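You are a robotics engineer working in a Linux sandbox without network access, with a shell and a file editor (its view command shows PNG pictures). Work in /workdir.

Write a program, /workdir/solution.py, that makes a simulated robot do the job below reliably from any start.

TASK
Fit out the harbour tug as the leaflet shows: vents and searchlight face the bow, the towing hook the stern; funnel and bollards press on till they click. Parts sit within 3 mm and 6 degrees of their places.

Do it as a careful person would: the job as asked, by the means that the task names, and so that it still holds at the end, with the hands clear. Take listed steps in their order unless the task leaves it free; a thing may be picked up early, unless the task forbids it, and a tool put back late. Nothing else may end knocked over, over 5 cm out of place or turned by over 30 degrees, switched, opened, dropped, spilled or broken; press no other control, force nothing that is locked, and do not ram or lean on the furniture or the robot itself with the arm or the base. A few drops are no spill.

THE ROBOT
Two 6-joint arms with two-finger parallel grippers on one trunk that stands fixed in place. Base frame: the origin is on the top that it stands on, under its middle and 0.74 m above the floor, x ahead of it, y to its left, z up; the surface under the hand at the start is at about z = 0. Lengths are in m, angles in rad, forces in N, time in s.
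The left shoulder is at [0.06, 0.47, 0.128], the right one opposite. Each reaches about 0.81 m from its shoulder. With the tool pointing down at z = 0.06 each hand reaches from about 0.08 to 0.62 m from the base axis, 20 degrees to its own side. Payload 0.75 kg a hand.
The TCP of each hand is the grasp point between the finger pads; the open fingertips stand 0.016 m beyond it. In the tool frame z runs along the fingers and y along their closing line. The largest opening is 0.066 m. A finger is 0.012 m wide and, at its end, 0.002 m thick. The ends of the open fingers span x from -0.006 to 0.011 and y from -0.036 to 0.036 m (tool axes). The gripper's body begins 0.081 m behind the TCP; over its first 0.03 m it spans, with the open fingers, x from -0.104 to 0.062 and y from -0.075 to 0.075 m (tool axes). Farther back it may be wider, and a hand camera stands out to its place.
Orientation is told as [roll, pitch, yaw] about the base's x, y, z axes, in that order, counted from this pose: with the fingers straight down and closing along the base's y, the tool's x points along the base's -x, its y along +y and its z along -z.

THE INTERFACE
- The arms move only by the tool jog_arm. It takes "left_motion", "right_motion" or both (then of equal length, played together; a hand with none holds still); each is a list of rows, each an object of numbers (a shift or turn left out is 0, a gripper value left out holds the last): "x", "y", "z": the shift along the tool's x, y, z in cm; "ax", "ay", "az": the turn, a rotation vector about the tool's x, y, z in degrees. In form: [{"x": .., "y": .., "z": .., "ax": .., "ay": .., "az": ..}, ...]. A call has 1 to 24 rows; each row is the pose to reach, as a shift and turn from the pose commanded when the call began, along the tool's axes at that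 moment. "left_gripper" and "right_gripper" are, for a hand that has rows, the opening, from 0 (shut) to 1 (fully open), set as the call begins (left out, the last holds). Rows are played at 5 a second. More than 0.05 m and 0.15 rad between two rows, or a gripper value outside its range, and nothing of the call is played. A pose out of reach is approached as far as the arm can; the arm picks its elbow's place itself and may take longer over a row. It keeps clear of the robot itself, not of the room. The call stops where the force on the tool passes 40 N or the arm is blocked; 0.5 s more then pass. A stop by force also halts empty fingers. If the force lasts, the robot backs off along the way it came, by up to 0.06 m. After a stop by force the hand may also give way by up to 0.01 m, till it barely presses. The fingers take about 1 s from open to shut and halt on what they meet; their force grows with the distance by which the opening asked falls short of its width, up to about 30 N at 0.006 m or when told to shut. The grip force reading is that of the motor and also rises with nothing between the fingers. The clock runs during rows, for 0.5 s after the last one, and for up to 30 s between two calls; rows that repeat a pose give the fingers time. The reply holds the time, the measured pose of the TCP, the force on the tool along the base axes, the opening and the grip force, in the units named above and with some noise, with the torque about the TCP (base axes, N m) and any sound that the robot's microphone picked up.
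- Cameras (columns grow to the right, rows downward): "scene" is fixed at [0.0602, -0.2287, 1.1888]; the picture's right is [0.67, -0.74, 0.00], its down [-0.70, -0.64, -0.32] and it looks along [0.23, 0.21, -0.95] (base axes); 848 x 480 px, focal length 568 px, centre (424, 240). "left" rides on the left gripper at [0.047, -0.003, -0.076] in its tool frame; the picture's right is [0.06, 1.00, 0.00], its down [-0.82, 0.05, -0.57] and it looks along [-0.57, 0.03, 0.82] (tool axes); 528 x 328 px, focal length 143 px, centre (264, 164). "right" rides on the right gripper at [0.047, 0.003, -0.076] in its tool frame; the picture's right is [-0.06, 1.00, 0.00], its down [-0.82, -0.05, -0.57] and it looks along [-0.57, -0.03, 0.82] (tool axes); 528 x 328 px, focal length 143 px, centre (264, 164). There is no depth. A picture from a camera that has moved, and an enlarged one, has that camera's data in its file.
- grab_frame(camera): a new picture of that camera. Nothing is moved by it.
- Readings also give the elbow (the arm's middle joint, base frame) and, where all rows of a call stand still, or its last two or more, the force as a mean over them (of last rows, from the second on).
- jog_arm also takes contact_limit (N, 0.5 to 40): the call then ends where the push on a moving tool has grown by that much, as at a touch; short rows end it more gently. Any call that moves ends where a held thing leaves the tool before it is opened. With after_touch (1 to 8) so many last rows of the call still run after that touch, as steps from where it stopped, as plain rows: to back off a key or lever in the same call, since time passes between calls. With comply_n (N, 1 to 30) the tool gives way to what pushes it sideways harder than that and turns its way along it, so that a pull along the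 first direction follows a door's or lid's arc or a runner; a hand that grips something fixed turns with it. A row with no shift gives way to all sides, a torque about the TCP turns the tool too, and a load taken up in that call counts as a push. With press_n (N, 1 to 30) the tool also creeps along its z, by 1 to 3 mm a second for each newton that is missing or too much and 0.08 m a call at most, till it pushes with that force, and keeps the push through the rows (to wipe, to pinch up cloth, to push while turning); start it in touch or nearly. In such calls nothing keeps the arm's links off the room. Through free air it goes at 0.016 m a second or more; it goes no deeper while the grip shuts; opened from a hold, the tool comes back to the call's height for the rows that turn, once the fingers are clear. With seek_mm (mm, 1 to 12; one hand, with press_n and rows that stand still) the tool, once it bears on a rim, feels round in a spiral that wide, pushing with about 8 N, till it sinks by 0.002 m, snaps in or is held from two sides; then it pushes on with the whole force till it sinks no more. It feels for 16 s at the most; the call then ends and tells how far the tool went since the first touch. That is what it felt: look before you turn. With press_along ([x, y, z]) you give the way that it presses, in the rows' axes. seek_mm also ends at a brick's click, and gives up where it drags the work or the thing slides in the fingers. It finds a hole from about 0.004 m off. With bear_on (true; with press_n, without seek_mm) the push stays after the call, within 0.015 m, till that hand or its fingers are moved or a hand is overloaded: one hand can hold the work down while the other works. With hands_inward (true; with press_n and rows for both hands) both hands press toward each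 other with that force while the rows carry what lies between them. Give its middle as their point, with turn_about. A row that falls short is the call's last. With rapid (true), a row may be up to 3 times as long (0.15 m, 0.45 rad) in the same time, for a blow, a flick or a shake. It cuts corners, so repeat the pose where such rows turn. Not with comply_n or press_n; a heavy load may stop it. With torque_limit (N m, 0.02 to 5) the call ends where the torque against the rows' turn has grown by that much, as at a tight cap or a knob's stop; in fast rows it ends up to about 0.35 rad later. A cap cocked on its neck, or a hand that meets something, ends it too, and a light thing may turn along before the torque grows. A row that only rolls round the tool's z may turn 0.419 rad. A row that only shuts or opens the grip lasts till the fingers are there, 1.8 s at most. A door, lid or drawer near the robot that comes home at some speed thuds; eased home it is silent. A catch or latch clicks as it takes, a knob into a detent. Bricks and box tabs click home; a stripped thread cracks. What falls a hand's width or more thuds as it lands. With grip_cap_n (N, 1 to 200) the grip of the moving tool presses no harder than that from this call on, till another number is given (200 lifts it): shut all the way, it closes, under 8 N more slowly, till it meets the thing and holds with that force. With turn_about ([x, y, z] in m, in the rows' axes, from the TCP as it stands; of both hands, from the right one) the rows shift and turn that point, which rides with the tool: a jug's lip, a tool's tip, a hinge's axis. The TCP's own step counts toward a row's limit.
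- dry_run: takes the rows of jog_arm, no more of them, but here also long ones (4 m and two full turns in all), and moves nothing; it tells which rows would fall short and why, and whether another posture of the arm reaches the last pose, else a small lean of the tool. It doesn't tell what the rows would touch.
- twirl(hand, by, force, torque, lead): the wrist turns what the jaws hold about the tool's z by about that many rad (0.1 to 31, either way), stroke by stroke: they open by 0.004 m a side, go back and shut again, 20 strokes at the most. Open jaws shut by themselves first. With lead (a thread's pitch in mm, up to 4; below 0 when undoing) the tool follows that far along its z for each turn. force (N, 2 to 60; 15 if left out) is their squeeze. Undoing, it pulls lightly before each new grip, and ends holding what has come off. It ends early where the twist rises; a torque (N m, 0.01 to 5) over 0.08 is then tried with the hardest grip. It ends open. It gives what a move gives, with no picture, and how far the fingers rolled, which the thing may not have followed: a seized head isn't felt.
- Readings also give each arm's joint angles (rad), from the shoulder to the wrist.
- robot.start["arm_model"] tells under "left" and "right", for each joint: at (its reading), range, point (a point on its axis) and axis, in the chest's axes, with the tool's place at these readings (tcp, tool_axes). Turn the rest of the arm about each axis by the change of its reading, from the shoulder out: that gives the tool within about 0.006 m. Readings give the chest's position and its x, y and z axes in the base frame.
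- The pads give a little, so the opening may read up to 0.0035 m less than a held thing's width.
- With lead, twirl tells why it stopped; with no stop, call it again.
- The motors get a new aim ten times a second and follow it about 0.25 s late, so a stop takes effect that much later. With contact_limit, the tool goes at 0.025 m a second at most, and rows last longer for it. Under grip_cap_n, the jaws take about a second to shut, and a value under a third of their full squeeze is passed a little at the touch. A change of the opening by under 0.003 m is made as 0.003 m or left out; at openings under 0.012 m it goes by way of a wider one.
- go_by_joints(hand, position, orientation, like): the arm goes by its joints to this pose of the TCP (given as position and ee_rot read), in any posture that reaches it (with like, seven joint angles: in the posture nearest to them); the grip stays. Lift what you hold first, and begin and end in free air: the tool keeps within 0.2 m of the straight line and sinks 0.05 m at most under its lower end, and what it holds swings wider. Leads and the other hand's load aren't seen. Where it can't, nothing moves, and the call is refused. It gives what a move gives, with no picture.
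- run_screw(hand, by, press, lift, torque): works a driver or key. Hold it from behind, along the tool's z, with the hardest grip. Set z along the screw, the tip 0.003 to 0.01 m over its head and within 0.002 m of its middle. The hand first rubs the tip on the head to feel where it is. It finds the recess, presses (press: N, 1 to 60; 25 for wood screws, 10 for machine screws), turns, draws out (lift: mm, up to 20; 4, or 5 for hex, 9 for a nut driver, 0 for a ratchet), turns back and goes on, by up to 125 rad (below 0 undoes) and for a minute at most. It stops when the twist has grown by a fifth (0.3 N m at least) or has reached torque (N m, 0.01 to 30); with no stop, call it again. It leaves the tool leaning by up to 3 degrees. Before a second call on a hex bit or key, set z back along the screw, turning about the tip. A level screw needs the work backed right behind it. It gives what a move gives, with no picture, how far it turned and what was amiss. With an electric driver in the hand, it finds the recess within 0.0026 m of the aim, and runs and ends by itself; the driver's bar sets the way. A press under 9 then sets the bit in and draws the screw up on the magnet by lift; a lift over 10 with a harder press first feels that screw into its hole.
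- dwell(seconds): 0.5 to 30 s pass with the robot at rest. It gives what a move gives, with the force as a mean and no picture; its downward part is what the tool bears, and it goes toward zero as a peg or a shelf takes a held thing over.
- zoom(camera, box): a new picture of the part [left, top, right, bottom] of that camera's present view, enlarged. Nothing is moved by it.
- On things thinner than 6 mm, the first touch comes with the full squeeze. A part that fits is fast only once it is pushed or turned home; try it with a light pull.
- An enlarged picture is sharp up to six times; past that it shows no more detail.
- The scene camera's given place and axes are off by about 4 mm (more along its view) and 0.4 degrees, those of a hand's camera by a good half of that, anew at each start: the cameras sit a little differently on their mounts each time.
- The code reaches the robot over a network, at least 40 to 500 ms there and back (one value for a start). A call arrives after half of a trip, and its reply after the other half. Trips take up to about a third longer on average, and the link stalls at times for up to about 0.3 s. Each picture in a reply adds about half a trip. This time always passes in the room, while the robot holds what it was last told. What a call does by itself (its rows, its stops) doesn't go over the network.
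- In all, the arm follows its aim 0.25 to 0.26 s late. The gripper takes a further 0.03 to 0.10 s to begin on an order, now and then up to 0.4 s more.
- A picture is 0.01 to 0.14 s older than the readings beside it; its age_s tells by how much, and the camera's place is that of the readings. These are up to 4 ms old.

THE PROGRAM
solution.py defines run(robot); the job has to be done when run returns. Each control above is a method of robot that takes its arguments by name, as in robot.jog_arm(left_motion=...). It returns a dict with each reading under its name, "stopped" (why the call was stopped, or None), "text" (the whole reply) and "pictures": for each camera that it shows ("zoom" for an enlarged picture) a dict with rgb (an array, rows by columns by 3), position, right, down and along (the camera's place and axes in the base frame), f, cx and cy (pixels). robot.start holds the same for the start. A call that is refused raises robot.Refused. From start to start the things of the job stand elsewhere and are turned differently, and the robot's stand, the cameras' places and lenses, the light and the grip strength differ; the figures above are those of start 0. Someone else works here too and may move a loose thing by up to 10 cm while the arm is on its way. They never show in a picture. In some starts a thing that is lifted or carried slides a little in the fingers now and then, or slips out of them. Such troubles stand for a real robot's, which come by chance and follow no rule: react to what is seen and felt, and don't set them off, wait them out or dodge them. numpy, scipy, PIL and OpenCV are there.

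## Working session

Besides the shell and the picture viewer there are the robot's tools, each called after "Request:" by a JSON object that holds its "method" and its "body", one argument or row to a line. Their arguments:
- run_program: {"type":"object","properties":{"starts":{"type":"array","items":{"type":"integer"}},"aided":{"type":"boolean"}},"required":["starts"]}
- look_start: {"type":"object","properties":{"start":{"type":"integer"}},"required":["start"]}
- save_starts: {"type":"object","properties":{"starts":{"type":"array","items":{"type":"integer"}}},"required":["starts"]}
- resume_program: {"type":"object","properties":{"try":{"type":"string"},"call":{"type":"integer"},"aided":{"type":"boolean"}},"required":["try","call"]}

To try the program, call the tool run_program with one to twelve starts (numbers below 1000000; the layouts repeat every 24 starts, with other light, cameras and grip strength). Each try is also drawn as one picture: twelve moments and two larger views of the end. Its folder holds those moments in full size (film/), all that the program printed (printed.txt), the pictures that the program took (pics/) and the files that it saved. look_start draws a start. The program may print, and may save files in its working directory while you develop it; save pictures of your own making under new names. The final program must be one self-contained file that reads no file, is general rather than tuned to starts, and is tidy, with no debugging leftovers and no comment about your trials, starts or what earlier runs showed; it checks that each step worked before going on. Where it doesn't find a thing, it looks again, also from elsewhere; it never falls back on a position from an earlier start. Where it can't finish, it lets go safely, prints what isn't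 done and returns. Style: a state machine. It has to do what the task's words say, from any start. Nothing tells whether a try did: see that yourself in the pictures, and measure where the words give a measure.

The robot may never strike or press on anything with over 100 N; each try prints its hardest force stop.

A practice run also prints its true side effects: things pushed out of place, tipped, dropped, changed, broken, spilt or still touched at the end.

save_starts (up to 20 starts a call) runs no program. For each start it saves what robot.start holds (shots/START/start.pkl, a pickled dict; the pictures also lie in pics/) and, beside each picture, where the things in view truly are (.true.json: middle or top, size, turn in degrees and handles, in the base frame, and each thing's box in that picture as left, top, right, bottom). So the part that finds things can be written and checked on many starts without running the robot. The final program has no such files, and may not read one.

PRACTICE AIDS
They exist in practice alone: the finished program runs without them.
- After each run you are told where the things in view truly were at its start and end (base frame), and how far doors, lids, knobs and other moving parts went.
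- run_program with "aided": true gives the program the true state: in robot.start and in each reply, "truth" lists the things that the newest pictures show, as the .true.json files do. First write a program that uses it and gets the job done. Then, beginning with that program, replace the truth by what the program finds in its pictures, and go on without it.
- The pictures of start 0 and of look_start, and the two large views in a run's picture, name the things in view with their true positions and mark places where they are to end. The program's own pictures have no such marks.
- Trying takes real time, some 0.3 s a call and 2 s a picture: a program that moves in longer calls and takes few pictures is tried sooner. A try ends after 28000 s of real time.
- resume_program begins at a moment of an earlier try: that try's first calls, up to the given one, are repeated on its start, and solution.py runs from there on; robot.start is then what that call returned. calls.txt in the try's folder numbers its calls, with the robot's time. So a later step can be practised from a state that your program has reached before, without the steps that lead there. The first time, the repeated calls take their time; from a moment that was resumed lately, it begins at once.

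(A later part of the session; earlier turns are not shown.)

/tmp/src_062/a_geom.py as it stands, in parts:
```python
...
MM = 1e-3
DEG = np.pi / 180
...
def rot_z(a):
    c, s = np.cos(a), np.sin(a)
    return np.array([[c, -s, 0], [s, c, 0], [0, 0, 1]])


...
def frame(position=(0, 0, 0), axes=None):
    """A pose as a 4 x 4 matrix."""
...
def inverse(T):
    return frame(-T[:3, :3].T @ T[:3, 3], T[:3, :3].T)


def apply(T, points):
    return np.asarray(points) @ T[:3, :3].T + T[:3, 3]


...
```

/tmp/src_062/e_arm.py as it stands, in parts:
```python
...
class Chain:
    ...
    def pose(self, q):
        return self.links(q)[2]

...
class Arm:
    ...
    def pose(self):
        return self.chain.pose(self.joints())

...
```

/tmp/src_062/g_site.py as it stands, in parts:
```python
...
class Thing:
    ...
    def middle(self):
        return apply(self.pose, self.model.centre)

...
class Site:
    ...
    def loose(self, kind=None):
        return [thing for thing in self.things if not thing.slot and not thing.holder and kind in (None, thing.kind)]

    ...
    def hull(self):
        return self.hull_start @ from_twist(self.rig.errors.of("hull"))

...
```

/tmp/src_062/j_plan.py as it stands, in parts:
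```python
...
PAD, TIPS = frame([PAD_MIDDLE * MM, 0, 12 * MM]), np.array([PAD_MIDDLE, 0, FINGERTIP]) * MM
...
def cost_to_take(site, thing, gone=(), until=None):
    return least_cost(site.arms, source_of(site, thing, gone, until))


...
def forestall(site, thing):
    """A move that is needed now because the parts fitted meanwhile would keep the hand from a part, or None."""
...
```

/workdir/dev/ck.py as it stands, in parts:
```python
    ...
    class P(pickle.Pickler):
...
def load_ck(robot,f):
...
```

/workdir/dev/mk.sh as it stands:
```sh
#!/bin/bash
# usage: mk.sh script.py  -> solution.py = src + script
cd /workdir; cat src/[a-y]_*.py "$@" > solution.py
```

View /workdir/t1.png

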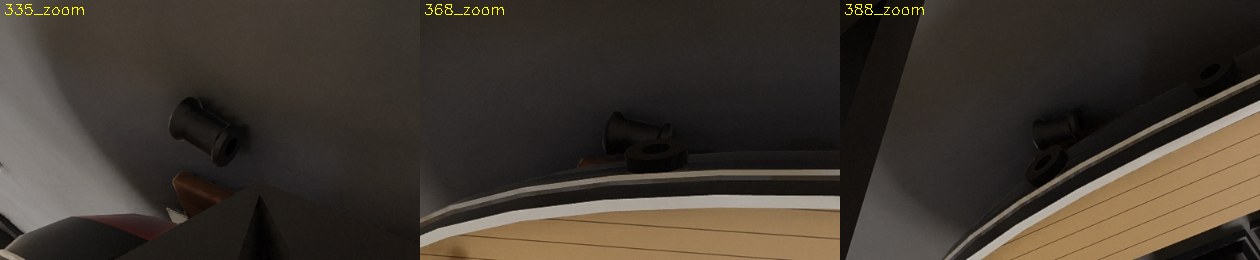

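Request:
{"method": "run_program", "body": {
  "starts": [2101,3349,3373,3397]
}}

```text
start 2101: the program ran to its end; ended at 1648 s after 957 calls; force stops 0; side effects: none; picture: runs/064_start2101/film.png
truly, at the start (base frame, m): ballast weight middle [0.036, -0.264, 0.011], turned 150.0 degrees; drive motor middle [0.228, 0.075, 0.014], turned 138.0 degrees; battery pack middle [0.49, -0.204, 0.013], turned -177.0 degrees; radio receiver middle [0.273, -0.529, 0.011], turned 19.0 degrees; engine casing middle [0.125, 0.115, 0.023], turned 74.0 degrees; cowl vent middle [0.32, 0.263, 0.021], turned -172.0 degrees; cowl vent middle [0.171, -0.15, 0.021], turned 101.0 degrees; deckhouse middle [0.426, -0.503, 0.025], turned 112.0 degrees; wheelhouse middle [0.049, -0.166, 0.02], turned 93.0 degrees; wheelhouse roof middle [0.522, -0.285, 0.01], turned -169.0 degrees; tug searchlight middle [0.191, -0.215, 0.013], turned 15.0 degrees; mast middle [0.534, -0.407, 0.065], turned -162.0 degrees; anchor winch middle [0.178, -0.387, 0.015], turned -17.0 degrees; towing post middle [0.518, 0.095, 0.014], turned -146.0 degrees; lifeboat middle [0.478, 0.041, 0.013], turned -5.0 degrees; funnel middle [0.288, 0.008, 0.016], turned -101.0 degrees
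truly, at the end (base frame, m): drive motor middle [0.37, -0.07, 0.078], turned 90.0 degrees; engine casing middle [0.37, -0.092, 0.087], turned -90.0 degrees; cowl vent middle [0.352, -0.069, 0.121], turned -90.0 degrees; cowl vent middle [0.388, -0.069, 0.121], turned -90.0 degrees; deckhouse middle [0.37, -0.192, 0.089], turned -90.0 degrees; wheelhouse middle [0.37, -0.208, 0.126], turned 90.0 degrees; wheelhouse roof middle [0.37, -0.208, 0.15], turned 90.0 degrees; tug searchlight middle [0.37, -0.209, 0.164], turned -90.0 degrees; mast middle [0.37, -0.26, 0.143], turned -90.0 degrees; anchor winch middle [0.37, -0.305, 0.093], turned -89.0 degrees; towing post middle [0.37, -0.026, 0.092], turned -90.0 degrees; lifeboat middle [0.37, 0.025, 0.091], turned -90.0 degrees; funnel middle [0.37, -0.112, 0.131], turned -100.0 degrees; deck bollard middle [0.33, -0.272, 0.089], turned 3.0 degrees; deck bollard middle [0.407, 0.015, 0.089], turned 154.0 degrees; deck bollard middle [0.333, 0.015, 0.089], turned -37.0 degrees
The tug is fitted out.
fitted 20 time 1647.8 real 1565 cpu 109

start 3349: the program ran to its end; ended at 1383 s after 972 calls; force stops 1, the hardest at 40 N; side effects: none; picture: runs/064_start3349/film.png
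truly, at the start (base frame, m): ballast weight middle [0.036, -0.264, 0.011], turned 150.0 degrees; drive motor middle [0.228, 0.075, 0.014], turned 138.0 degrees; battery pack middle [0.49, -0.204, 0.013], turned -177.0 degrees; radio receiver middle [0.273, -0.529, 0.011], turned 19.0 degrees; engine casing middle [0.125, 0.115, 0.023], turned 74.0 degrees; cowl vent middle [0.32, 0.263, 0.021], turned -172.0 degrees; cowl vent middle [0.171, -0.15, 0.021], turned 101.0 degrees; deckhouse middle [0.426, -0.503, 0.025], turned 112.0 degrees; wheelhouse middle [0.049, -0.166, 0.02], turned 93.0 degrees; wheelhouse roof middle [0.522, -0.285, 0.01], turned -169.0 degrees; tug searchlight middle [0.191, -0.215, 0.013], turned 15.0 degrees; mast middle [0.534, -0.407, 0.065], turned -162.0 degrees; anchor winch middle [0.178, -0.387, 0.015], turned -17.0 degrees; towing post middle [0.518, 0.095, 0.014], turned -146.0 degrees; lifeboat middle [0.478, 0.041, 0.013], turned -5.0 degrees; funnel middle [0.288, 0.008, 0.016], turned -101.0 degrees
truly, at the end (base frame, m): drive motor middle [0.37, -0.071, 0.078], turned -90.0 degrees; engine casing middle [0.37, -0.091, 0.087], turned -90.0 degrees; cowl vent middle [0.352, -0.068, 0.121], turned -90.0 degrees; cowl vent middle [0.388, -0.068, 0.121], turned -90.0 degrees; deckhouse middle [0.37, -0.193, 0.089], turned -90.0 degrees; wheelhouse middle [0.37, -0.208, 0.126], turned -90.0 degrees; wheelhouse roof middle [0.37, -0.208, 0.15], turned 90.0 degrees; tug searchlight middle [0.371, -0.208, 0.164], turned -90.0 degrees; mast middle [0.37, -0.26, 0.143], turned 90.0 degrees; anchor winch middle [0.37, -0.305, 0.093], turned -90.0 degrees; towing post middle [0.37, -0.026, 0.092], turned -90.0 degrees; lifeboat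 middle [0.37, 0.025, 0.091], turned 90.0 degrees; funnel middle [0.37, -0.111, 0.131], turned 160.0 degrees; deck bollard middle [0.33, -0.272, 0.089], turned -17.0 degrees; deck bollard middle [0.407, 0.015, 0.089], turned -153.0 degrees; deck bollard middle [0.333, 0.015, 0.089], turned -38.0 degrees
The tug is fitted out.
fitted 20 time 1382.8 real 1377 cpu 106

start 3373: the program ran to its end; ended at 1219 s after 1002 calls; force stops 1, the hardest at 40 N; side effects: none; picture: runs/064_start3373/film.png
truly, at the start (base frame, m): ballast weight middle [0.036, -0.264, 0.011], turned 150.0 degrees; drive motor middle [0.228, 0.075, 0.014], turned 138.0 degrees; battery pack middle [0.49, -0.204, 0.013], turned -177.0 degrees; radio receiver middle [0.273, -0.529, 0.011], turned 19.0 degrees; engine casing middle [0.125, 0.115, 0.023], turned 74.0 degrees; cowl vent middle [0.32, 0.263, 0.021], turned -172.0 degrees; cowl vent middle [0.171, -0.15, 0.021], turned 101.0 degrees; deckhouse middle [0.426, -0.503, 0.025], turned 112.0 degrees; wheelhouse middle [0.049, -0.166, 0.02], turned 93.0 degrees; wheelhouse roof middle [0.522, -0.285, 0.01], turned -169.0 degrees; tug searchlight middle [0.191, -0.215, 0.013], turned 15.0 degrees; mast middle [0.534, -0.407, 0.065], turned -162.0 degrees; anchor winch middle [0.178, -0.387, 0.015], turned -17.0 degrees; towing post middle [0.518, 0.095, 0.014], turned -146.0 degrees; lifeboat middle [0.478, 0.041, 0.013], turned -5.0 degrees; funnel middle [0.288, 0.008, 0.016], turned -101.0 degrees
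truly, at the end (base frame, m): engine casing middle [0.371, -0.091, 0.087], turned -90.0 degrees; cowl vent middle [0.353, -0.068, 0.121], turned -90.0 degrees; cowl vent middle [0.389, -0.068, 0.121], turned -90.0 degrees; deckhouse middle [0.37, -0.192, 0.089], turned -90.0 degrees; wheelhouse middle [0.37, -0.208, 0.126], turned -90.0 degrees; wheelhouse roof middle [0.37, -0.209, 0.15], turned 90.0 degrees; tug searchlight middle [0.37, -0.209, 0.164], turned -90.0 degrees; mast middle [0.37, -0.26, 0.143], turned -90.0 degrees; anchor winch middle [0.37, -0.305, 0.093], turned -89.0 degrees; towing post middle [0.37, -0.026, 0.092], turned -89.0 degrees; lifeboat middle [0.37, 0.025, 0.091], turned 90.0 degrees; funnel middle [0.371, -0.111, 0.131], turned 163.0 degrees; deck bollard middle [0.41, -0.272, 0.089], turned -41.0 degrees; deck bollard middle [0.407, 0.015, 0.089], turned -141.0 degrees; deck bollard middle [0.333, 0.015, 0.089], turned 157.0 degrees; deck bollard middle [0.33, -0.272, 0.089], turned -39.0 degrees
The tug is fitted out.
fitted 20 time 1219.2 real 1274 cpu 102

start 3397: the program ran to its end; ended at 1304 s after 915 calls; force stops 0; side effects: none; picture: runs/064_start3397/film.png
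truly, at the start (base frame, m): ballast weight middle [0.036, -0.264, 0.011], turned 150.0 degrees; drive motor middle [0.228, 0.075, 0.014], turned 138.0 degrees; battery pack middle [0.49, -0.204, 0.013], turned -177.0 degrees; radio receiver middle [0.273, -0.529, 0.011], turned 19.0 degrees; engine casing middle [0.125, 0.115, 0.023], turned 74.0 degrees; cowl vent middle [0.32, 0.263, 0.021], turned -172.0 degrees; cowl vent middle [0.171, -0.15, 0.021], turned 101.0 degrees; deckhouse middle [0.426, -0.503, 0.025], turned 112.0 degrees; wheelhouse middle [0.049, -0.166, 0.02], turned 93.0 degrees; wheelhouse roof middle [0.522, -0.285, 0.01], turned -169.0 degrees; tug searchlight middle [0.191, -0.215, 0.013], turned 15.0 degrees; mast middle [0.534, -0.407, 0.065], turned -162.0 degrees; anchor winch middle [0.178, -0.387, 0.015], turned -17.0 degrees; towing post middle [0.518, 0.095, 0.014], turned -146.0 degrees; lifeboat middle [0.478, 0.041, 0.013], turned -5.0 degrees; funnel middle [0.288, 0.008, 0.016], turned -101.0 degrees
truly, at the end (base frame, m): engine casing middle [0.37, -0.092, 0.087], turned -90.0 degrees; cowl vent middle [0.352, -0.069, 0.121], turned -89.0 degrees; cowl vent middle [0.388, -0.068, 0.121], turned -90.0 degrees; deckhouse middle [0.37, -0.192, 0.089], turned -90.0 degrees; wheelhouse middle [0.37, -0.208, 0.126], turned 90.0 degrees; wheelhouse roof middle [0.37, -0.208, 0.15], turned 90.0 degrees; tug searchlight middle [0.37, -0.208, 0.164], turned -90.0 degrees; mast middle [0.37, -0.26, 0.143], turned 90.0 degrees; anchor winch middle [0.37, -0.305, 0.093], turned -90.0 degrees; towing post middle [0.37, -0.026, 0.092], turned -90.0 degrees; lifeboat middle [0.37, 0.025, 0.091], turned -90.0 degrees; funnel middle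 [0.37, -0.112, 0.131], turned -78.0 degrees; deck bollard middle [0.33, -0.272, 0.089], turned -41.0 degrees; deck bollard middle [0.407, 0.015, 0.089], turned 179.0 degrees; deck bollard middle [0.333, 0.015, 0.089], turned -42.0 degrees; deck bollard middle [0.41, -0.272, 0.089], turned -164.0 degrees
The tug is fitted out.
fitted 20 time 1303.8 real 1339 cpu 151
```

```bash
cd /workdir && dev/mk.sh; for r in runs/064_start*; do echo == $r; cat $r/events.txt | cut -c1-170; grep -h "shove\|approach.*bollard.*\[ *4[0-9][0-9]\. *-\?[0-9]\?[0-9]\. \|found bollard \[4[0-9][0-9]" $r/log.txt | head -14; done
```

```text
== runs/064_start2101
253s look_about ballast weight
772s    click False bollard F 35
816s    click False bollard F 30
 191.9    #107 found bollard [457. -29.   8.] up0.0 sh1.00 True
 461.6 approach @291 bollard left w12 [50d o12 c13.6 sk21|38d o15 c1.3] stage [457. -28.   7.]
== runs/064_start3349
611s    click False bollard F 38
640s TROUBLE press bollard stopped in row 11 (left hand): the force on the tool passed its limit at 40 N (the readings are from after the stop); the commanded pose is now
664s    click False bollard F 31
 127.0    #102 found bollard [456. -28.   7.] up0.0 sh1.00 True
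 340.7 approach @275 bollard left w12 [50d o12 c13.7 sk21|38d o15 c1.3] stage [456. -28.   7.]
== runs/064_start3373
166s look_about battery pack
521s    click False bollard F 32
552s TROUBLE press bollard stopped in row 11 (left hand): the force on the tool passed its limit at 40 N (the readings are from after the stop); the commanded pose is now
1202s    #337 seated False cowl vent sup0.50 n204 tint0.36 sh1.00 s22 [-0.4  0.1 -0.3 -0.1  0.2  1. ] v [-133. -229. -185.]
  87.2    #92 found bollard [454. -31.   8.] up-0.0 sh1.00 True
 288.0 approach @275 bollard left w12 [51d o12 c15.8 side sk21|38d o15 c1.3] stage [454. -31.   8.]
== runs/064_start3397
272s    ROLL lifeboat True [ 0.  -1.7  0.1 -5.7 -0.   0. ]
560s    click False bollard F 32
 104.4    #91 found bollard [453. -32.   8.] up-0.0 sh1.00 True
 314.1 approach @261 bollard left w12 [51d o12 c16.6 side sk21|38d o15 c1.3] stage [453. -32.   8.]
```

```bash
cd /workdir && cat src/i_find.py
```

```text
# ---------------------------------------------------------------- finding parts in pictures

WORK_AREA = np.array([[-0.065, -0.56], [0.68, 0.56]])
DECK_POINTS = np.array([[x, y, DECK + 1] for x in range(-180, 180, 6) for y in range(-48, 49, 6)
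                        if (abs(y) < 30 if abs(x) > 100 else abs(y) > 33)]) * MM


def on_table(points):
    return ((points[..., :2] > WORK_AREA[0]) & (points[..., :2] < WORK_AREA[1])).all(-1)


def level_doubt(T, shift, height, tilt, turn):
    """The covariance of a pose from deviations (mm, degrees) along and about the base's axes."""
    carry = adjoint(frame(axes=T[:3, :3].T))
    return carry @ spread([shift, shift, height], [tilt, tilt, turn]) @ carry.T


def swept(points, shifts):
    """The x, y and z of the points after each of the shifts."""
    return np.float32(points.T.copy())[:, None] + np.float32(shifts.T.copy())[:, :, None]


class Spot:
    """A place where a picture shows something unknown: a convex outline at the height of a low part."""

    def __init__(self, outline):
        self.outline, self.middle = outline, (outline.min(0) + outline.max(0)) / 2
        self.radius = np.linalg.norm(outline - self.middle, axis=1).max()


class Search:
    """Tells parts from the bare table in one picture; but names the known things that are to be looked for too."""

    level, ground, doubt = 0.0, (0, 0, -0.1), (2, 0.3, 0.3, 6)

    def __init__(self, site, shot, but=()):
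        self.site, self.shot, self.but, self.likenesses = site, shot, list(but), {}
        self.refresh()
        tint = np.log((self.view.image + 10) / (self.grey() + 10))
        self.tint = np.stack([tint[..., 0] - tint[..., 1], tint[..., 2] - tint[..., 1], tint.mean(2)])
        self.bare = np.maximum(self.likeness(self.ground), 0.3)

    def grey(self):
        """The table's colour in this picture, or in the camera's last one that showed enough of it."""
        enough = self.free.mean() > 0.1
        if enough or self.shot.camera not in self.site.greys:
            pixels = self.view.image[(self.free > 0) | (not enough)][::7]
            dull = np.ptp(pixels, axis=1) / (pixels.mean(1) + 1)
            self.site.greys[self.shot.camera] = np.median(pixels[dull <= np.percentile(dull, 55)], 0)
        return self.site.greys[self.shot.camera]

    def shows_ground(self, points):
        free = (np.abs(points[..., :2] - WORK_AREA.mean(0)) < np.ptp(WORK_AREA, axis=0) / 2 + 0.03).all(-1)
        free[free] = ~self.view.blockers.hides(points[free], self.view.pose[:3, 3], 2 * MM)
        return free

    def refresh(self):
        """Works out anew where the picture shows the ground, as far as the known things go."""
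        self.view = self.site.view(self.shot, self.but)
        pixels = np.stack(np.meshgrid(*[np.arange(1.5, size, 4) for size in self.view.shape]), -1)
        free = self.shows_ground(self.view.on_level(pixels, self.level))
        self.free = cv2.resize(free.astype(np.uint8), tuple(self.view.shape), interpolation=cv2.INTER_NEAREST)

    def likeness(self, colour):
        if colour not in self.likenesses:
            (red, blue, light), depth = self.tint, float(np.hypot(*colour[:2]))
            share = np.clip((red * colour[0] + blue * colour[1]) / (depth ** 2 + 1e-6), 0.55, 1.2)
            off = ((red - share * colour[0]) ** 2 + (blue - share * colour[1]) ** 2) / (0.06 + 0.1 * depth) ** 2
            light = np.maximum(light, colour[2]) if colour == COLOURS["black"] else light
            self.likenesses[colour] = np.exp(-0.5 * (off + (light - colour[2]) ** 2 / (0.4 + 0.4 * min(depth, 0.5)) ** 2))
        return self.likenesses[colour]

    def hints(self, names):
        """For each colour, how much more each pixel is like it than like the ground."""
        return np.array([self.likeness(COLOURS[name]) - self.bare for name in names])

    def scale(self, point):
        """Pixels to the metre at a point."""
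        return self.view.f / max((point - self.view.pose[:3, 3]) @ self.view.pose[:3, 2], 0.03)

    def spots(self):
        """The places on the table where there are edges or colours that nothing known accounts for."""
        sharp = self.view.edge_field(1).max(0) > 50
        odd = (np.hypot(self.tint[0], self.tint[1]) > 0.25) | (self.tint[2] > 0.35)
        marks = (sharp | odd) * cv2.erode(self.free, np.ones((3, 3)))
        _, labels, stats, _ = cv2.connectedComponentsWithStats(cv2.morphologyEx(marks, cv2.MORPH_CLOSE, np.ones((5, 5))))
        spots = []
        for label in np.nonzero(stats[1:, cv2.CC_STAT_AREA] > 12)[0] + 1:
            pixels = cv2.convexHull(np.argwhere(labels == label)[:, ::-1].astype(np.float32))[:, 0]
            spot = Spot(self.view.on_level(pixels, 0.012))
            if on_table(spot.middle) and min(cv2.minAreaRect(pixels)[1]) > 4 * MM * self.scale(spot.middle):
                spot.marks = stats[label, cv2.CC_STAT_AREA] / self.scale(spot.middle) ** 2
                spots.append(spot)
        return sorted(spots, key=lambda spot: -spot.marks)

    def spot_of(self, thing):
        corners = thing.corners()
        corners[:, 2] = np.minimum(corners[:, 2], 0.05)
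        return Spot(self.view.on_level(self.view.project(corners), 0.012))

    def judge(self, kind, fit):
        """Adds to a fit how well the colours agree, how much of the part shows, and what it explains in all."""
        eye = apply(inverse(fit.pose), self.view.pose[:3, 3])
        points, colours = kind.model.surface(eye)
        points = apply(fit.pose, points)
        seen = self.view.sees(points)
        length = fit.count * 3.0 / self.scale(fit.pose[:3, 3]) / MM
        fit.kind, fit.shown, fit.traced, fit.tinted, fit.score = kind, seen.mean(), (fit.support - 0.3) * length, 0.0, 0.0
        if seen.any():
            names, which = np.unique(colours[seen], return_inverse=True)
            local = apply(inverse(self.view.pose), points[seen]).T
            fit.tinted = self.view.look_up(np.array([self.likeness(COLOURS[name]) for name in names]), which, local).mean()
            hint = self.view.look_up(self.hints(names), which, local).mean()
            fit.score = (fit.support - 0.35 + 0.6 * hint) * length
        return fit

    def confirm(self, kind, T, cov):
        """Fits a part near a pose."""
        return self.judge(kind, locate(kind.model, self.view, T, cov + self.shot.doubt(T), 3.0, 1500))

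    def vote(self, thing, T, cov):
        """Adds how well the picture bears out each facing of a part that stands at about a pose."""
        if len(thing.votes) > 1 and T[2, 2] > 0.95:
            thing.votes += [self.confirm(thing.kind, T @ facing, cov).score for facing in thing.kind.facings]

    def guesses(self, kind, rest, spot):
        """The likeliest poses of a part that lies in a certain way at a spot."""
        view, model, scale = self.view, kind.model, self.scale(spot.middle)
        radius = np.linalg.norm(apply(rest, model.points)[:, :2], axis=1).max()
        step = max(radius / 9, 1.3 / scale, spot.radius / 25, 1.3 * MM)
        span = np.arange(0, spot.radius + 0.6 * radius, step)
        shifts = np.stack(np.meshgrid(*[np.r_[-span[:0:-1], span]] * 2, [0.0]), -1).reshape(-1, 3)
        centre = view.on_level(view.project(spot.middle), self.level + min(apply(rest, model.centre)[2], 0.025))
        centre[2] = self.level
        period = 2 * np.pi / (kind.turns if abs(rest[2, 2]) > 0.99 else 1)
        names = sorted(set(model.colours) - {""})
        layers = self.hints(names) * self.free
        into_view = inverse(view.pose)
        shifts = shifts @ view.pose[:3, :3]

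        def colour_scores(layers, T, shifts, most):
            points, colours = model.surface(apply(inverse(T), view.pose[:3, 3]))
            some = slice(None, None, len(points) // most + 1)
            places = swept(apply(into_view @ T, points[some]), shifts)
            return view.look_up(layers, np.searchsorted(names, colours[some]), places).sum(1) / max(len(colours[some]), 1)

        inside = cv2.fillConvexPoly(np.zeros_like(self.free), cv2.convexHull(np.int32(view.project(spot.outline))), 1)
        likely = (layers + self.bare) * (inside & self.free)
        rough = np.max([colour_scores(likely, frame(centre, rot_z(yaw)) @ rest, shifts, 25)
                        for yaw in np.arange(0, period, np.pi / 4)], 0)
        if rough.max() < 0.15:
            return []
        shifts = shifts[np.argsort(-rough)[:250]]
        first = shifts[:30].mean(0)
        centre, shifts = centre + view.pose[:3, :3] @ first, shifts - first
        blur = 2 * int(0.8 * step * scale + 0.5) + 1
        field = (view.edge_field(blur) - 35) * (self.free > 0)
        found = []
        for yaw in np.arange(0, period - 1e-6, period / np.ceil(period / min(1.8 * step / radius, 0.27))):
            T = frame(centre, rot_z(yaw)) @ rest
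            trace = view.outline(model, T, max(3.0, radius * scale / 9), blocked=False)
            edges = view.look_up(field, trace.directions(), swept(apply(trace.local, trace.points), shifts))
            scores = edges @ trace.shares() / 100 + 0.6 * colour_scores(layers, T, shifts, 50)
            found.append((scores.max(), yaw, shifted(T, view.pose[:3, :3] @ shifts[scores.argmax()])))
        peaks = [entry for before, entry, after in zip(found[-1:] + found, found, found[1:] + found[:1])
                 if entry[0] >= max(before[0], after[0], 0.05)]
        return [(score, T) for score, _, T in peaks]

    def recognise(self, kinds, spot, any_way=False):
        """The fits of parts at a spot, the best first."""
        fits = []
        for kind in kinds:
            found = [entry for rest in (kind.rests if any_way else kind.usual) for entry in self.guesses(kind, rest, spot)]
            found.sort(key=lambda entry: -entry[0])
            fits += [self.confirm(kind, T, level_doubt(T, *self.doubt)) for score, T in found[:4] if score > 0.6 * found[0][0]]
        return sorted(fits, key=lambda fit: -fit.score)


class DeckSearch(Search):
    """Looks for parts that lie, maybe tilted, at about a level: on the deck, or on what some steps have fitted."""

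    ground, doubt = (0.185, -0.36, 0.0), (2, 5, 8, 8)

    def __init__(self, site, shot, level, steps):
        self.level, self.steps = level, steps
        super().__init__(site, shot)

    def grey(self):
        points = apply(self.site.hull(), DECK_POINTS)
        column, row = np.int32(self.view.project(points[self.view.sees(points, 0.0)]) + 0.5).T
        if len(row) < 15:
            return self.site.greys[self.shot.camera]
        return (np.median(self.view.image[row, column], 0) + 10) / [1.37, 1.137, 0.793] - 10

    def shows_ground(self, points):
        floors = [HULL] + [slot.thing for slot in self.site.fitted() if slot.step < 4 or slot.step in self.steps]
        free = (np.abs(apply(inverse(self.site.hull()), points) - HULL.centre) < HULL.size / 2 + 0.015)[..., :2].all(-1)
        free[free] = ~Cover(self.site.blockers(self.shot, floors)).hides(points[free], self.view.pose[:3, 3], MM)
        return free

    def spots(self):
        """Squares that cover the level, as far as the picture shows it."""
        square = np.array([[-1, -1, 0], [1, -1, 0], [1, 1, 0], [-1, 1, 0]]) * 0.03
        spots = [Spot(apply(self.site.hull(), square + [x, y, self.level + 0.012]))
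                 for x in np.arange(-0.192, 0.22, 0.05) for y in (-0.045, 0.0, 0.045)]
        if self.steps:
            tops = Cover([entry for slot in self.site.fitted() if slot.step in self.steps
                          for entry in slot.kind.model.placed(slot.thing.pose)])
            spots = [spot for spot in spots if tops.distance(spot.middle[None], 1.0) < 0.035]
        return [spot for spot in spots if self.view.frames(spot.middle[None], 20).all()]

    def settled(self, fit):
        """The fit's pose, moved along the line of sight till the part rests on something; None if it can't."""
        model = fit.kind.model
        shifts = np.outer(np.arange(-15, 15, 0.5) * MM, unit(apply(fit.pose, model.centre) - self.view.pose[:3, 3]))
        free = Room(self.site.solids()).for_load(frames(fit.pose[:3, 3] + shifts, fit.pose[:3, :3]), model) > -MM
        return shifted(fit.pose, shifts[free][-1]) if free.any() and not free[-1] else None


def alike(kind, A, B):
    """Whether two poses of a part are much the same, but for its equal turns."""
    turn = min(gap(A, B @ equal)[1] for equal in kind.equals)
    return turn < 0.5 and np.linalg.norm(apply(A, kind.model.centre) - apply(B, kind.model.centre)) < 0.4 * kind.model.size.max()


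def plain(fit):
    return fit.support > 0.55 and fit.tinted > 0.25 and fit.shown > 0.6


def likely(fit):
    return fit.support > 0.5 and fit.tinted > (0.25 if fit.support < 0.75 else 0.12) and fit.score > 20


def borne_out(fit):
    """Whether a fit bears out a part that was known to be there."""
    return likely(fit) or fit.support > 0.62 and fit.traced > 25


def take_stock(site, shot, any_way=False, keep=()):
    """Brings the list of loose parts, but for those to keep, in line with a picture; one that seems gone gets a last look."""
    search, doubted = Search(site, shot), []
    for thing in site.loose():
        if thing not in keep and search.view.frames(thing.skin()).mean() > 0.95:
            search.view = site.view(shot, [thing])
            fit = search.confirm(thing.kind, thing.pose, thing.cov)
            if thing.sure and borne_out(fit):
                if shot.arm and plain(fit):
                    thing.pose = fit.pose
            elif fit.shown > min(thing.shown, 0.6):
                site.things.remove(thing)
                doubted.append(thing)
    tried = []
    while True:
        search.refresh()
        spots = [search.spot_of(thing) for thing in doubted]
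        spots = [spot for spot in search.spots() + spots if search.view.frames(spot.middle[None], 25).all()
                 and all(np.linalg.norm(spot.middle - middle) > 0.006 for middle in tried)]
        if not spots or len(tried) > 12:
            break
        tried.append(spots[0].middle)
        fits = search.recognise(site.wanted(), spots[0], any_way or any(thing.fallen() for thing in doubted))
        fits = [fit for fit in fits if likely(fit) and not site.occupied(fit)]
        if fits and (plain(fits[0]) or fits[0].kind in site.missing()):
            best = fits[0]
            rivals = [fit.score for fit in fits if fit.kind is not best.kind or not alike(best.kind, fit.pose, best.pose)]
            thing = Thing(best.kind, best.pose, level_doubt(best.pose, 2, 0.5, 0.4, 3))
            former = [old for old in doubted if old.kind is best.kind and np.linalg.norm(old.middle() - thing.middle()) < 0.04]
            doubted = [old for old in doubted if old not in former]
            thing.shown, thing.eyes = best.shown, sum((old.eyes for old in former), [])
            thing.sure = bool(shot.arm) and plain(best) and max(rivals, default=0) < 0.86 * best.score
            if thing.sure:
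                search.vote(thing, thing.pose, thing.cov)
                thing.face_as_seen()
            unmoved = [old for old in former if old.sure and np.linalg.norm(old.middle() - thing.middle()) < 4 * MM]
            site.add(unmoved[0] if unmoved and not thing.sure else thing)
    for old in doubted:
        if (old.sure or not old.eyes) and old.kind in site.missing() and not site.occupied(old):
            old.sure, old.shown, old.eyes = False, 0.5, []
            site.things.append(old)
    site.drop_doubles(keep)


def take_stock_aboard(site, shot):
    """Lists the missing parts that a picture shows in their seats above deck, or lying anywhere aboard."""
    searches = [DeckSearch(site, shot, *level) for level in ((DECK * MM - 0.004, ()), (0.103, (3,)), (0.147, (7, 8)))]
    seats = [(kind, site.place_of(slot)) for kind in site.missing() for slot in site.slots_for(kind) if slot.step > 2]
    seated = [searches[0].confirm(kind, T, level_doubt(T, 1, 0.5, 1, 4)) for kind, T in seats]
    lying = [fit for search in searches for spot in search.spots() for fit in search.recognise(site.missing(), spot, True)]
    for fit in seated + sorted(lying, key=lambda fit: -fit.score):
        if plain(fit) and likely(fit) and fit.kind in site.missing() and not site.occupied(fit):
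            pose = fit.pose if fit in seated else searches[0].settled(fit)
            if pose is not None:
                thing = Thing(fit.kind, pose, level_doubt(pose, 2, 1.5, 4, 4))
                thing.sure = True
                site.add(thing)


def look_again(site, shot, thing):
    """Corrects the pose of a part, and of those beside it, by a close picture; tells whether it may still be there."""
    search, kind = Search(site, shot, [thing]), thing.kind
    best = search.confirm(kind, thing.pose, thing.cov)
    if not thing.aboard():
        for fit in search.recognise([kind], search.spot_of(thing), thing.fallen()):
            if fit.score > (1.05 if alike(kind, fit.pose, thing.pose) else 1.2) * best.score and not site.occupied(fit, [thing]):
                best = fit
    outlined = best.support > 0.5 and max(best.score, best.traced) > 20
    if not (borne_out(best) and best.support > 0.58 if thing.aboard() else outlined):
        return best.shown < 0.45
    thing.votes *= alike(kind, best.pose, thing.pose)
    thing.pose = min(best.pose @ kind.equals, key=lambda pose: gap(pose, thing.pose)[1])
    search.vote(thing, thing.pose, thing.cov)
    if thing.votes.argmax():
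        thing.face_as_seen()
        thing.pose = search.confirm(kind, thing.pose, thing.cov).pose
    take_stock(site, shot, keep=[thing])
    return True


def scan(site, camera, any_way=False):
    """Looks over the table with one camera, and more closely at whatever is unknown or unsure."""
    rig = site.rig
    wide = Search(site, rig.shoot(camera))
    eye, framed = wide.view.pose[:3, 3], []
    clear = wide.view.sees(site.unseen, 0.012, 20) & (np.linalg.norm(site.unseen - eye, axis=1) < wide.view.f / 380)
    site.unseen = site.unseen[~clear]
    spots = [spot for spot in wide.spots() if site.missing() and wide.scale(spot.middle) > 300]
    if camera in rig.arms:
        spots += [wide.spot_of(thing) for thing in site.loose() if not thing.sure and unit(eye - thing.middle())[2] > 0.8
                  and site.view(wide.shot, [thing]).sees(thing.skin()).mean() > 0.5]
    for spot in spots:
        if not any(view.frames(spot.outline, 25).all() for view in framed):
            shot = rig.shoot(camera, np.r_[spot.outline, spot.outline + 0.015 * UP], 0.025, 6.0)
            take_stock(site, shot, any_way)
            framed.append(shot.sight())


def table_points(site):
    """Points all over the bare table, a little above it."""
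    steps = [np.arange(low + 0.02, high - 0.04, 0.02) for low, high in WORK_AREA.T]
    grid = np.stack(np.meshgrid(*steps, [0.01]), -1).reshape(-1, 3)
    if site.leaflet is not None:
        local = apply(inverse(site.leaflet), grid)
        grid = grid[(local[:, 0] < 0) | (np.abs(local[:, 1]) > 0.21)]
    return grid[Cover(site.solids()).distance(grid, 0.02) > 0.008]


def deck_stations(site, point, reach):
    """Points round each of the stretches of the deck that lie within reach of a point, the nearest first."""
    corners = np.array([[x, y, z] for x in (-0.07, 0, 0.07) for y in (-0.06, 0, 0.06) for z in (0.085, 0.11)])
    stations = [apply(site.hull(), corners + [x, 0, 0]) for x in (-0.155, -0.05, 0.055, 0.16)]
    distances = [np.linalg.norm((points.mean(0) - point)[:2]) for points in stations]
    return [stations[k] for k in np.argsort(distances) if distances[k] < reach]


def look_at(site, points, distance, but=(), earlier=(), slant=0.0):
    """Takes a hand's camera to a good view of the points, at about a slant and unlike earlier ones; tells the arm."""
    middle, cover = (points.min(0) + points.max(0)) / 2, Cover(site.solids(but))
    ways = [rot_z(turn + lean) @ rot_y(lean) @ UP for lean in (0.1, 0.35, 0.6, 0.85) for turn in np.arange(6) * np.pi / 3]
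    merits = [(~cover.hides(points, middle + distance * way)).mean() - 0.3 * (1 + 4 * slant) * (np.arccos(way[2]) - slant) ** 2
              - 0.5 * sum(unit(eye - middle) @ way > 0.93 for eye in earlier) for way in ways]
    for k in np.argsort(merits)[::-1]:
        choices = [(effort(arm.joints(), posture) + 8 * np.linalg.norm(middle - arm.chain.base[:3, 3]), arm, posture)
                   for arm in site.arms if not arm.load
                   for posture in viewpoints(site, arm, middle + distance * ways[k], middle)[:1]]
        for _, arm, posture in sorted(choices, key=lambda choice: choice[0]):
            if route(site, arm, posture, FULL_OPENING) is not None:
                travel(site, arm, posture, FULL_OPENING)
                return arm
    return None
```

```bash
cd /workdir && cat dev/ck.py; cat dev/x8.py; ls runs/064_start2101/ck | head -40; grep -n "^ *[0-9.]* \(choose\|plan_move\|approach\)" runs/064_start2101/log.txt | sed -n 10,30p
```

```text
import pickle,os,types,shutil
def save_ck(job,state,f):
    kinds={id(s.kind):('kind',s.kind.name) for s in job.site.slots}; kinds.update({id(s.kind.model):('model',s.kind.name) for s in job.site.slots})
    kinds[id(job.rig.robot)]=('robot',''); kinds[id(job.site.standing)]=('standing','')
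    class P(pickle.Pickler):
        def persistent_id(s,o):
            if isinstance(o,(type,types.FunctionType)) and globals().get(o.__name__) is o: return ('global',o.__name__)
            return kinds.get(id(o))
    os.makedirs(os.path.dirname(f),exist_ok=True); job.rig.reading.pop('pictures',None)
    P(open(f,'wb')).dump((job,state,G.get('calls',0)))
def load_ck(robot,f):
    start=pickle.load(open(os.path.dirname(f)+'/start.pkl','rb')); fake=types.SimpleNamespace(start=start); fresh=Job(fake)
    if robot is not None: os.makedirs('ck',exist_ok=True); shutil.copy(os.path.dirname(f)+'/start.pkl','ck/start.pkl')
    K={s.kind.name:s.kind for s in fresh.site.slots}
    class U(pickle.Unpickler):
        def persistent_load(s,p):
            a,n=p; return {'global':lambda:globals()[n],'kind':lambda:K[n],'model':lambda:K[n].model,'robot':lambda:robot or fake,'standing':lambda:fresh.site.standing}[a]()
    job,state,calls=U(open(f,'rb')).load(); th=Thing(fresh.site.slots[0].kind,np.eye(4),None)
    for o,n in [(job,fresh),(job.site,fresh.site),(job.rig,fresh.rig),*zip(job.arms,fresh.arms),*zip(job.site.slots,fresh.site.slots)]+[(t,th) for t in job.site.things]:
        for k,v in vars(n).items():
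            if not hasattr(o,k): setattr(o,k,v)
    job.site.arms=job.arms
    if robot is not None: job.rig.reading.update({k:v for k,v in robot.start.items() if k!='pictures'})
    return job,state,calls
import re,glob,numpy as np,collections
S=collections.defaultdict(list); P=collections.defaultdict(list)
for f in sorted(glob.glob('/workdir/runs/0[3-6]*/log.txt')):
    if int(f.split('/')[3][:3]) in (54,55,57,58): continue
    mv=None
    for l in open(f):
        m=re.search(r'seated True (.*?) sup(\S+) .*? \[(.*?)\]',l)
        if m: S[m[1]].append(float(m[3].split()[2]))
        m=re.search(r' move \[(.*?)\]',l)
        if m: mv=np.array(m[1].split(),float)
        m=re.search(r'grasp True (drive motor|lifeboat|searchlight)',l)
        if m: P[m[1]].append(np.linalg.norm(mv[3:5]))
for k in sorted(S):
    a=np.array(S[k]); print(k,len(a),'z mean %.2f sd %.2f'%(a.mean(),a.std()),np.sort(a)[-6:])
for k in P: print(k,'hand tilt error at the grasp',np.median(P[k]).round(1),np.sort(P[k])[-6:].round(1))
0027_survey.pkl
0141_choose.pkl
0151_align.pkl
0167_verify.pkl
0169_choose.pkl
0172_look_about.pkl
0176_choose.pkl
0176_search_deck.pkl
0187_align.pkl
0198_verify.pkl
0200_choose.pkl
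0209_align.pkl
0220_verify.pkl
0222_choose.pkl
0231_align.pkl
0242_verify.pkl
0244_choose.pkl
0245_verify.pkl
0247_choose.pkl
0248_verify.pkl
0250_choose.pkl
0250_verify.pkl
0252_choose.pkl
0252_verify.pkl
0254_choose.pkl
0267_align.pkl
0274_choose.pkl
0284_align.pkl
0291_choose.pkl
0303_align.pkl
0310_choose.pkl
0321_align.pkl
0334_align.pkl
0345_verify.pkl
0347_choose.pkl
0357_align.pkl
0370_verify.pkl
0372_choose.pkl
0373_verify.pkl
0375_choose.pkl
159: 296.1 choose @200
160: 296.1 plan_move @200
161: 296.1 approach @200 battery pack right w19 [1d o15 c0.0 sk0|0d o15 c0.0] seat [ 496. -202.   14.]
190: 332.1 choose @222
191: 332.1 plan_move @222
192: 332.1 approach @222 radio receiver right w22 [2d o14 c0.0 sk0|0d o14 c0.0] seat [ 279. -524.   12.]
221: 367.2 choose @244
227: 372.6 choose @247
233: 375.8 choose @250
239: 375.8 choose @252
245: 375.8 choose @254
246: 375.8 plan_move @254
247: 375.8 approach @254 lifeboat left w25 [8d o14 c2.1 sk0|8d o14 c0.1] stage [486.  43.  14.]
265: 426.6 choose @274
266: 426.6 plan_move @274
267: 426.6 approach @274 towing post left w14 [23d o14 c1.8 sk0|22d o14 c0.5] stage [524.  95.  15.]
284: 461.6 choose @291
285: 461.6 plan_move @291
286: 461.6 approach @291 bollard left w12 [50d o12 c13.6 sk21|38d o15 c1.3] stage [457. -28.   7.]
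306: 497.9 choose @310
307: 497.9 plan_move @310
```

```bash
cd /workdir && grep -n "HAND_ROOM" src/*.py; sed -n '/^class Room/,/^class Router/p' src/g_site.py; sed -n '/^def grasp/,/^def allow_for_roll/p' src/k_hand.py; sed -n '/^def go(/,/^def /p;/^def ease_to/,/^def /p' src/k_hand.py src/h_moves.py; grep -n "bollard" src/d_with_kit.py src/d_things.py
```

```text
src/g_site.py:16:HAND_POINTS, HAND_ROOM, HAND_SIDES = hand_points()
src/g_site.py:270:        points, shape = carried(tools, hand_at(opening)), (len(tools), len(HAND_ROOM))
src/g_site.py:271:        room = self.for_points(points, most + HAND_ROOM.max(), floor).reshape(shape) - HAND_ROOM
src/g_site.py:279:        room = self.for_points(points, 0.012).reshape(shape) - HAND_ROOM[HAND_MARKS]
src/j_plan.py:60:        room = model.cover.distance(carried(tools, hand_at(opening)), 0.02).reshape(len(tools), -1) - 0.5 * HAND_ROOM
src/j_plan.py:129:            shanks_shut = np.where(HAND_ROOM > 0, width, opening)
class Room:
    """Tells how much room an arm has among the things that stand about; a load is a model with its grip."""

    def __init__(self, solids):
        self.cover = Cover(solids, with_berths=True)

    def for_points(self, points, most=0.02, floor=True):
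        distance = self.cover.distance(points, most)
        return np.minimum(distance, points[:, 2] + 1.2 * MM) if floor else distance

    def for_hand(self, tools, opening, most=0.012, floor=True):
        """The least room for the hand at each of the tool's poses."""
        points, shape = carried(tools, hand_at(opening)), (len(tools), len(HAND_ROOM))
        room = self.for_points(points, most + HAND_ROOM.max(), floor).reshape(shape) - HAND_ROOM
        return np.minimum(room, off_the_feet(points).reshape(shape)).min(1, initial=most)

    def roughly_for_hand(self, tools, openings):
        """The same from a few points on the hand only, with an opening for each pose."""
        points = carried(tools, HAND_POINTS[HAND_MARKS]).reshape(len(tools), len(HAND_MARKS), 3)
        points += np.outer(openings / 2, HAND_SIDES[HAND_MARKS])[..., None] * tools[:, None, :3, 1]
        points, shape = points.reshape(-1, 3), points.shape[:2]
        room = self.for_points(points, 0.012).reshape(shape) - HAND_ROOM[HAND_MARKS]
        return np.minimum(room, off_the_feet(points).reshape(shape)).min(1)

    def for_load(self, poses, model, most=0.012, floor=True):
        return self.for_points(carried(poses, model.points[::3]), most, floor).reshape(len(poses), -1).min(1)

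    def for_links(self, arm, path, most=0.012):
        """The least room that the forearm and the upper arm have, and that they leave the hand, at each posture."""
        places, _, tools = arm.chain.links(path)
        upper, fore = np.linspace(places[:, 1], places[:, 2], 11), np.linspace(places[:, 2], places[:, 3], 11)
        points = np.r_[upper[6:], fore]
        room = self.for_points(points.reshape(-1, 3), most + 0.04).reshape(len(points), -1).min(0) - 0.04
        hand = carried(tools, HAND_CORNERS).reshape(len(path), -1, 1, 3)
        for link, radius in ((upper, 0.045), (fore[:-1], 0.028)):
            room = np.minimum(room, np.linalg.norm(hand - link.swapaxes(0, 1)[:, None], axis=-1).min((1, 2)) - radius)
        return room

    def along(self, arm, path, opening, load=None, most=0.012):
        """The least room for the arm and its load at each posture."""
        tools = arm.chain.pose(path)
        room = np.minimum(self.for_hand(tools, opening, most), self.for_links(arm, path, most))
        return np.minimum(room, self.for_load(tools @ load[1], load[0], most)) if load else room


class Router:
def grasp(access, thing, width):
    """Closes the fingers on a part; tells whether they hold it."""
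    arm = access.arm
    if abs(arm.opening() - access.opening) > 1.5 * MM:
        arm.set_fingers(access.opening)
    go(arm, shifted(access.tool, 0.012 * unit(access.empty)))
    go(arm, access.tool, 0.012)
    short = arm.pose()[:3, 3] - access.tool[:3, 3]
    if short @ unit(access.empty) > 7 * MM:
        return False
    if (np.abs(short) > [1.5 * MM, 1.5 * MM, 1.2 * MM]).any():
        ease_to(arm, access.tool, (1.5, 1.5, 1.2), 2)
    for _ in range(2):
        if apply(arm.pose(), hand_at(access.opening))[:, 2].min() < 5 * MM and arm.pushes_down() > 8:
            go(arm, shifted(arm.pose(), 1.5 * MM * UP))
    missed = to_twist(inverse(access.tool @ PAD) @ arm.pose() @ PAD) * [1, 0, 1, 0, 1, 0]
    arm.set_fingers(0.0, GENTLE_GRIP)
    arm.set_fingers(0.0)
    thing.grip = PAD @ inverse(from_twist(missed)) @ inverse(PAD) @ access.grip
    return holds(arm, width)


def allow_for_roll(arm, thing):
def go(arm, target, pace=0.02, **options):
    stopped = arm.slide(target, pace, **options)
    if stopped:
        raise Trouble(stopped)


def ease_to(arm, target, within, tries):
def ease_to(arm, target, within, tries):
    """Takes the tool straight to a pose, and corrects what it misses by along the base's axes."""
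    for _ in range(tries):
        go(arm, target, 0.012)
        if (np.abs(arm.pose()[:3, 3] - target[:3, 3]) < np.array(within) * MM).all():
            break


def go_above(site, access, shift, opening=None):
src/d_with_kit.py:124:    bitt = Kind("bollard", bollard(), ROUND, shaft(12, [10], depth=3.0) + pinch(2, 22, [[0, 0, 11]], 1.0, 3.0, 17),
src/d_things.py:180:def bollard(diameter=15, flange=2, foot=3.5, shaft=11.9, neck=15.5, brim=20, height=22, cap=15, crown=9.6, bore=6.6):
```

```bash
cd /workdir && cat > dev/y1.py <<'E'
import sys,glob,time
src=''.join(open(f).read() for f in sorted(glob.glob('/workdir/src/[a-y]_*.py')))
exec(src); G={}
exec(open('/workdir/dev/ck.py').read())
np.set_printoptions(precision=1,suppress=True,linewidth=200)
job,state,calls=load_ck(None,sys.argv[1]); site=job.site
print('hull',site.hull()[:3,3]*1e3)
b=min([t for t in site.loose() if t.kind.name=='bollard'],key=lambda t:np.linalg.norm(t.middle()-[.456,-.028,0])); P=b.pose.copy()
print('bollard',b.middle()*1e3,'in hull',apply(inverse(site.hull()),b.middle())*1e3,'axis',P[:3,2])
for d in eval(sys.argv[2]):
    c=apply(P,b.model.centre); b.pose=frame(c+np.r_[d[:2],0]*MM,rot_z(d[2]*DEG))@frame(-c)@P
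    t=time.time(); al=cost_to_take(site,b,site.loose()); now=cost_to_take(site,b); m=forestall(site,b)
    print(d,'alone %.1f now %.1f'%(al,now),type(m).__name__,m and m.thing.kind.name,m and m.arm.side,m and round(m.take.cost,1),(apply(m.tools[0],TIPS)-apply(m.take.tool,TIPS))*1e3 if isinstance(m,Shove) else '','%.0fs'%(time.time()-t),flush=True)
E
(python3 dev/y1.py runs/064_start2101/ck/0274_choose.pkl "[(0,0,0),(-1.5,0,0),(-3,0,0),(-4.5,0,0),(0,-3,0),(0,3,0),(0,0,5),(0,0,-5)]" > /tmp/a.txt 2>&1 &
python3 dev/y1.py runs/064_start3397/ck/0261_choose.pkl "[(0,0,0),(-1.5,0,0),(-3,0,0),(3,0,0),(0,-3,0),(0,3,0),(0,0,5),(0,0,-5)]" > /tmp/b.txt 2>&1; wait); cat /tmp/a.txt /tmp/b.txt
```

```text
Traceback (most recent call last):
  File "/workdir/dev/y1.py", line 6, in <module>
    job,state,calls=load_ck(None,sys.argv[1]); site=job.site
                    ~~~~~~~^^^^^^^^^^^^^^^^^^
  File "<string>", line 18, in load_ck
AttributeError: 'Job' object has no attribute 'g'
Traceback (most recent call last):
  File "/workdir/dev/y1.py", line 6, in <module>
    job,state,calls=load_ck(None,sys.argv[1]); site=job.site
                    ~~~~~~~^^^^^^^^^^^^^^^^^^
  File "<string>", line 18, in load_ck
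AttributeError: 'Job' object has no attribute 'g'
```

```bash
cd /workdir && sed -i 's/^exec(src); G={}/exec(src); G={}; Job.g=Job.hear/' dev/y1.py
(python3 dev/y1.py runs/064_start2101/ck/0274_choose.pkl "[(0,0,0),(-1.5,0,0),(-3,0,0),(-4.5,0,0),(0,-3,0),(0,3,0),(0,0,5),(0,0,-5)]" > /tmp/a.txt 2>&1 &
python3 dev/y1.py runs/064_start3397/ck/0261_choose.pkl "[(0,0,0),(-1.5,0,0),(-3,0,0),(3,0,0),(0,-3,0),(0,3,0),(0,0,5),(0,0,-5)]" > /tmp/b.txt 2>&1; wait); cat /tmp/a.txt /tmp/b.txt
```

```text
hull [ 374.8 -140.8   -0. ]
bollard [456.9 -28.4   7.5] in hull [-113.    81.3    7.5] axis [0.3 1.  0. ]
(0, 0, 0) alone 13.6 now 18.6 Move towing post left 1.8  4s
(-1.5, 0, 0) alone 13.6 now inf Move towing post left 1.8  4s
(-3, 0, 0) alone 15.7 now inf Move towing post left 1.8  3s
(-4.5, 0, 0) alone inf now inf Shove bollard right 16.2 [ 0. 78.  0.] 70s
(0, -3, 0) alone 13.7 now 13.7 Move bollard left 13.7  4s
(0, 3, 0) alone 13.5 now 14.0 Move bollard left 14.0  6s
(0, 0, 5) alone inf now inf Shove bollard right 13.5 [ 0. 78.  0.] 68s
(0, 0, -5) alone 12.7 now inf Move towing post left 1.8  6s
hull [ 373.9 -141.2    0. ]
bollard [453.  -31.5   7.6] in hull [-110.1   78.5    7.6] axis [ 0.3  1.  -0. ]
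(0, 0, 0) alone 16.6 now 16.6 Move bollard left 16.6  4s
(-1.5, 0, 0) alone inf now inf Shove bollard right 16.2 [ 0. 78.  0.] 73s
(-3, 0, 0) alone inf now inf Shove bollard right 19.4 [ 0. 78.  0.] 72s
(3, 0, 0) alone 13.5 now 13.5 Move bollard left 13.5  6s
(0, -3, 0) alone inf now inf Shove bollard right 13.9 [ 0. 78.  0.] 41s
(0, 3, 0) alone 13.5 now 13.5 Move bollard left 13.5  3s
(0, 0, 5) alone inf now inf Shove bollard right 13.8 [ 0. 78.  0.] 39s
(0, 0, -5) alone 16.2 now 16.2 Move bollard left 16.2  3s
```

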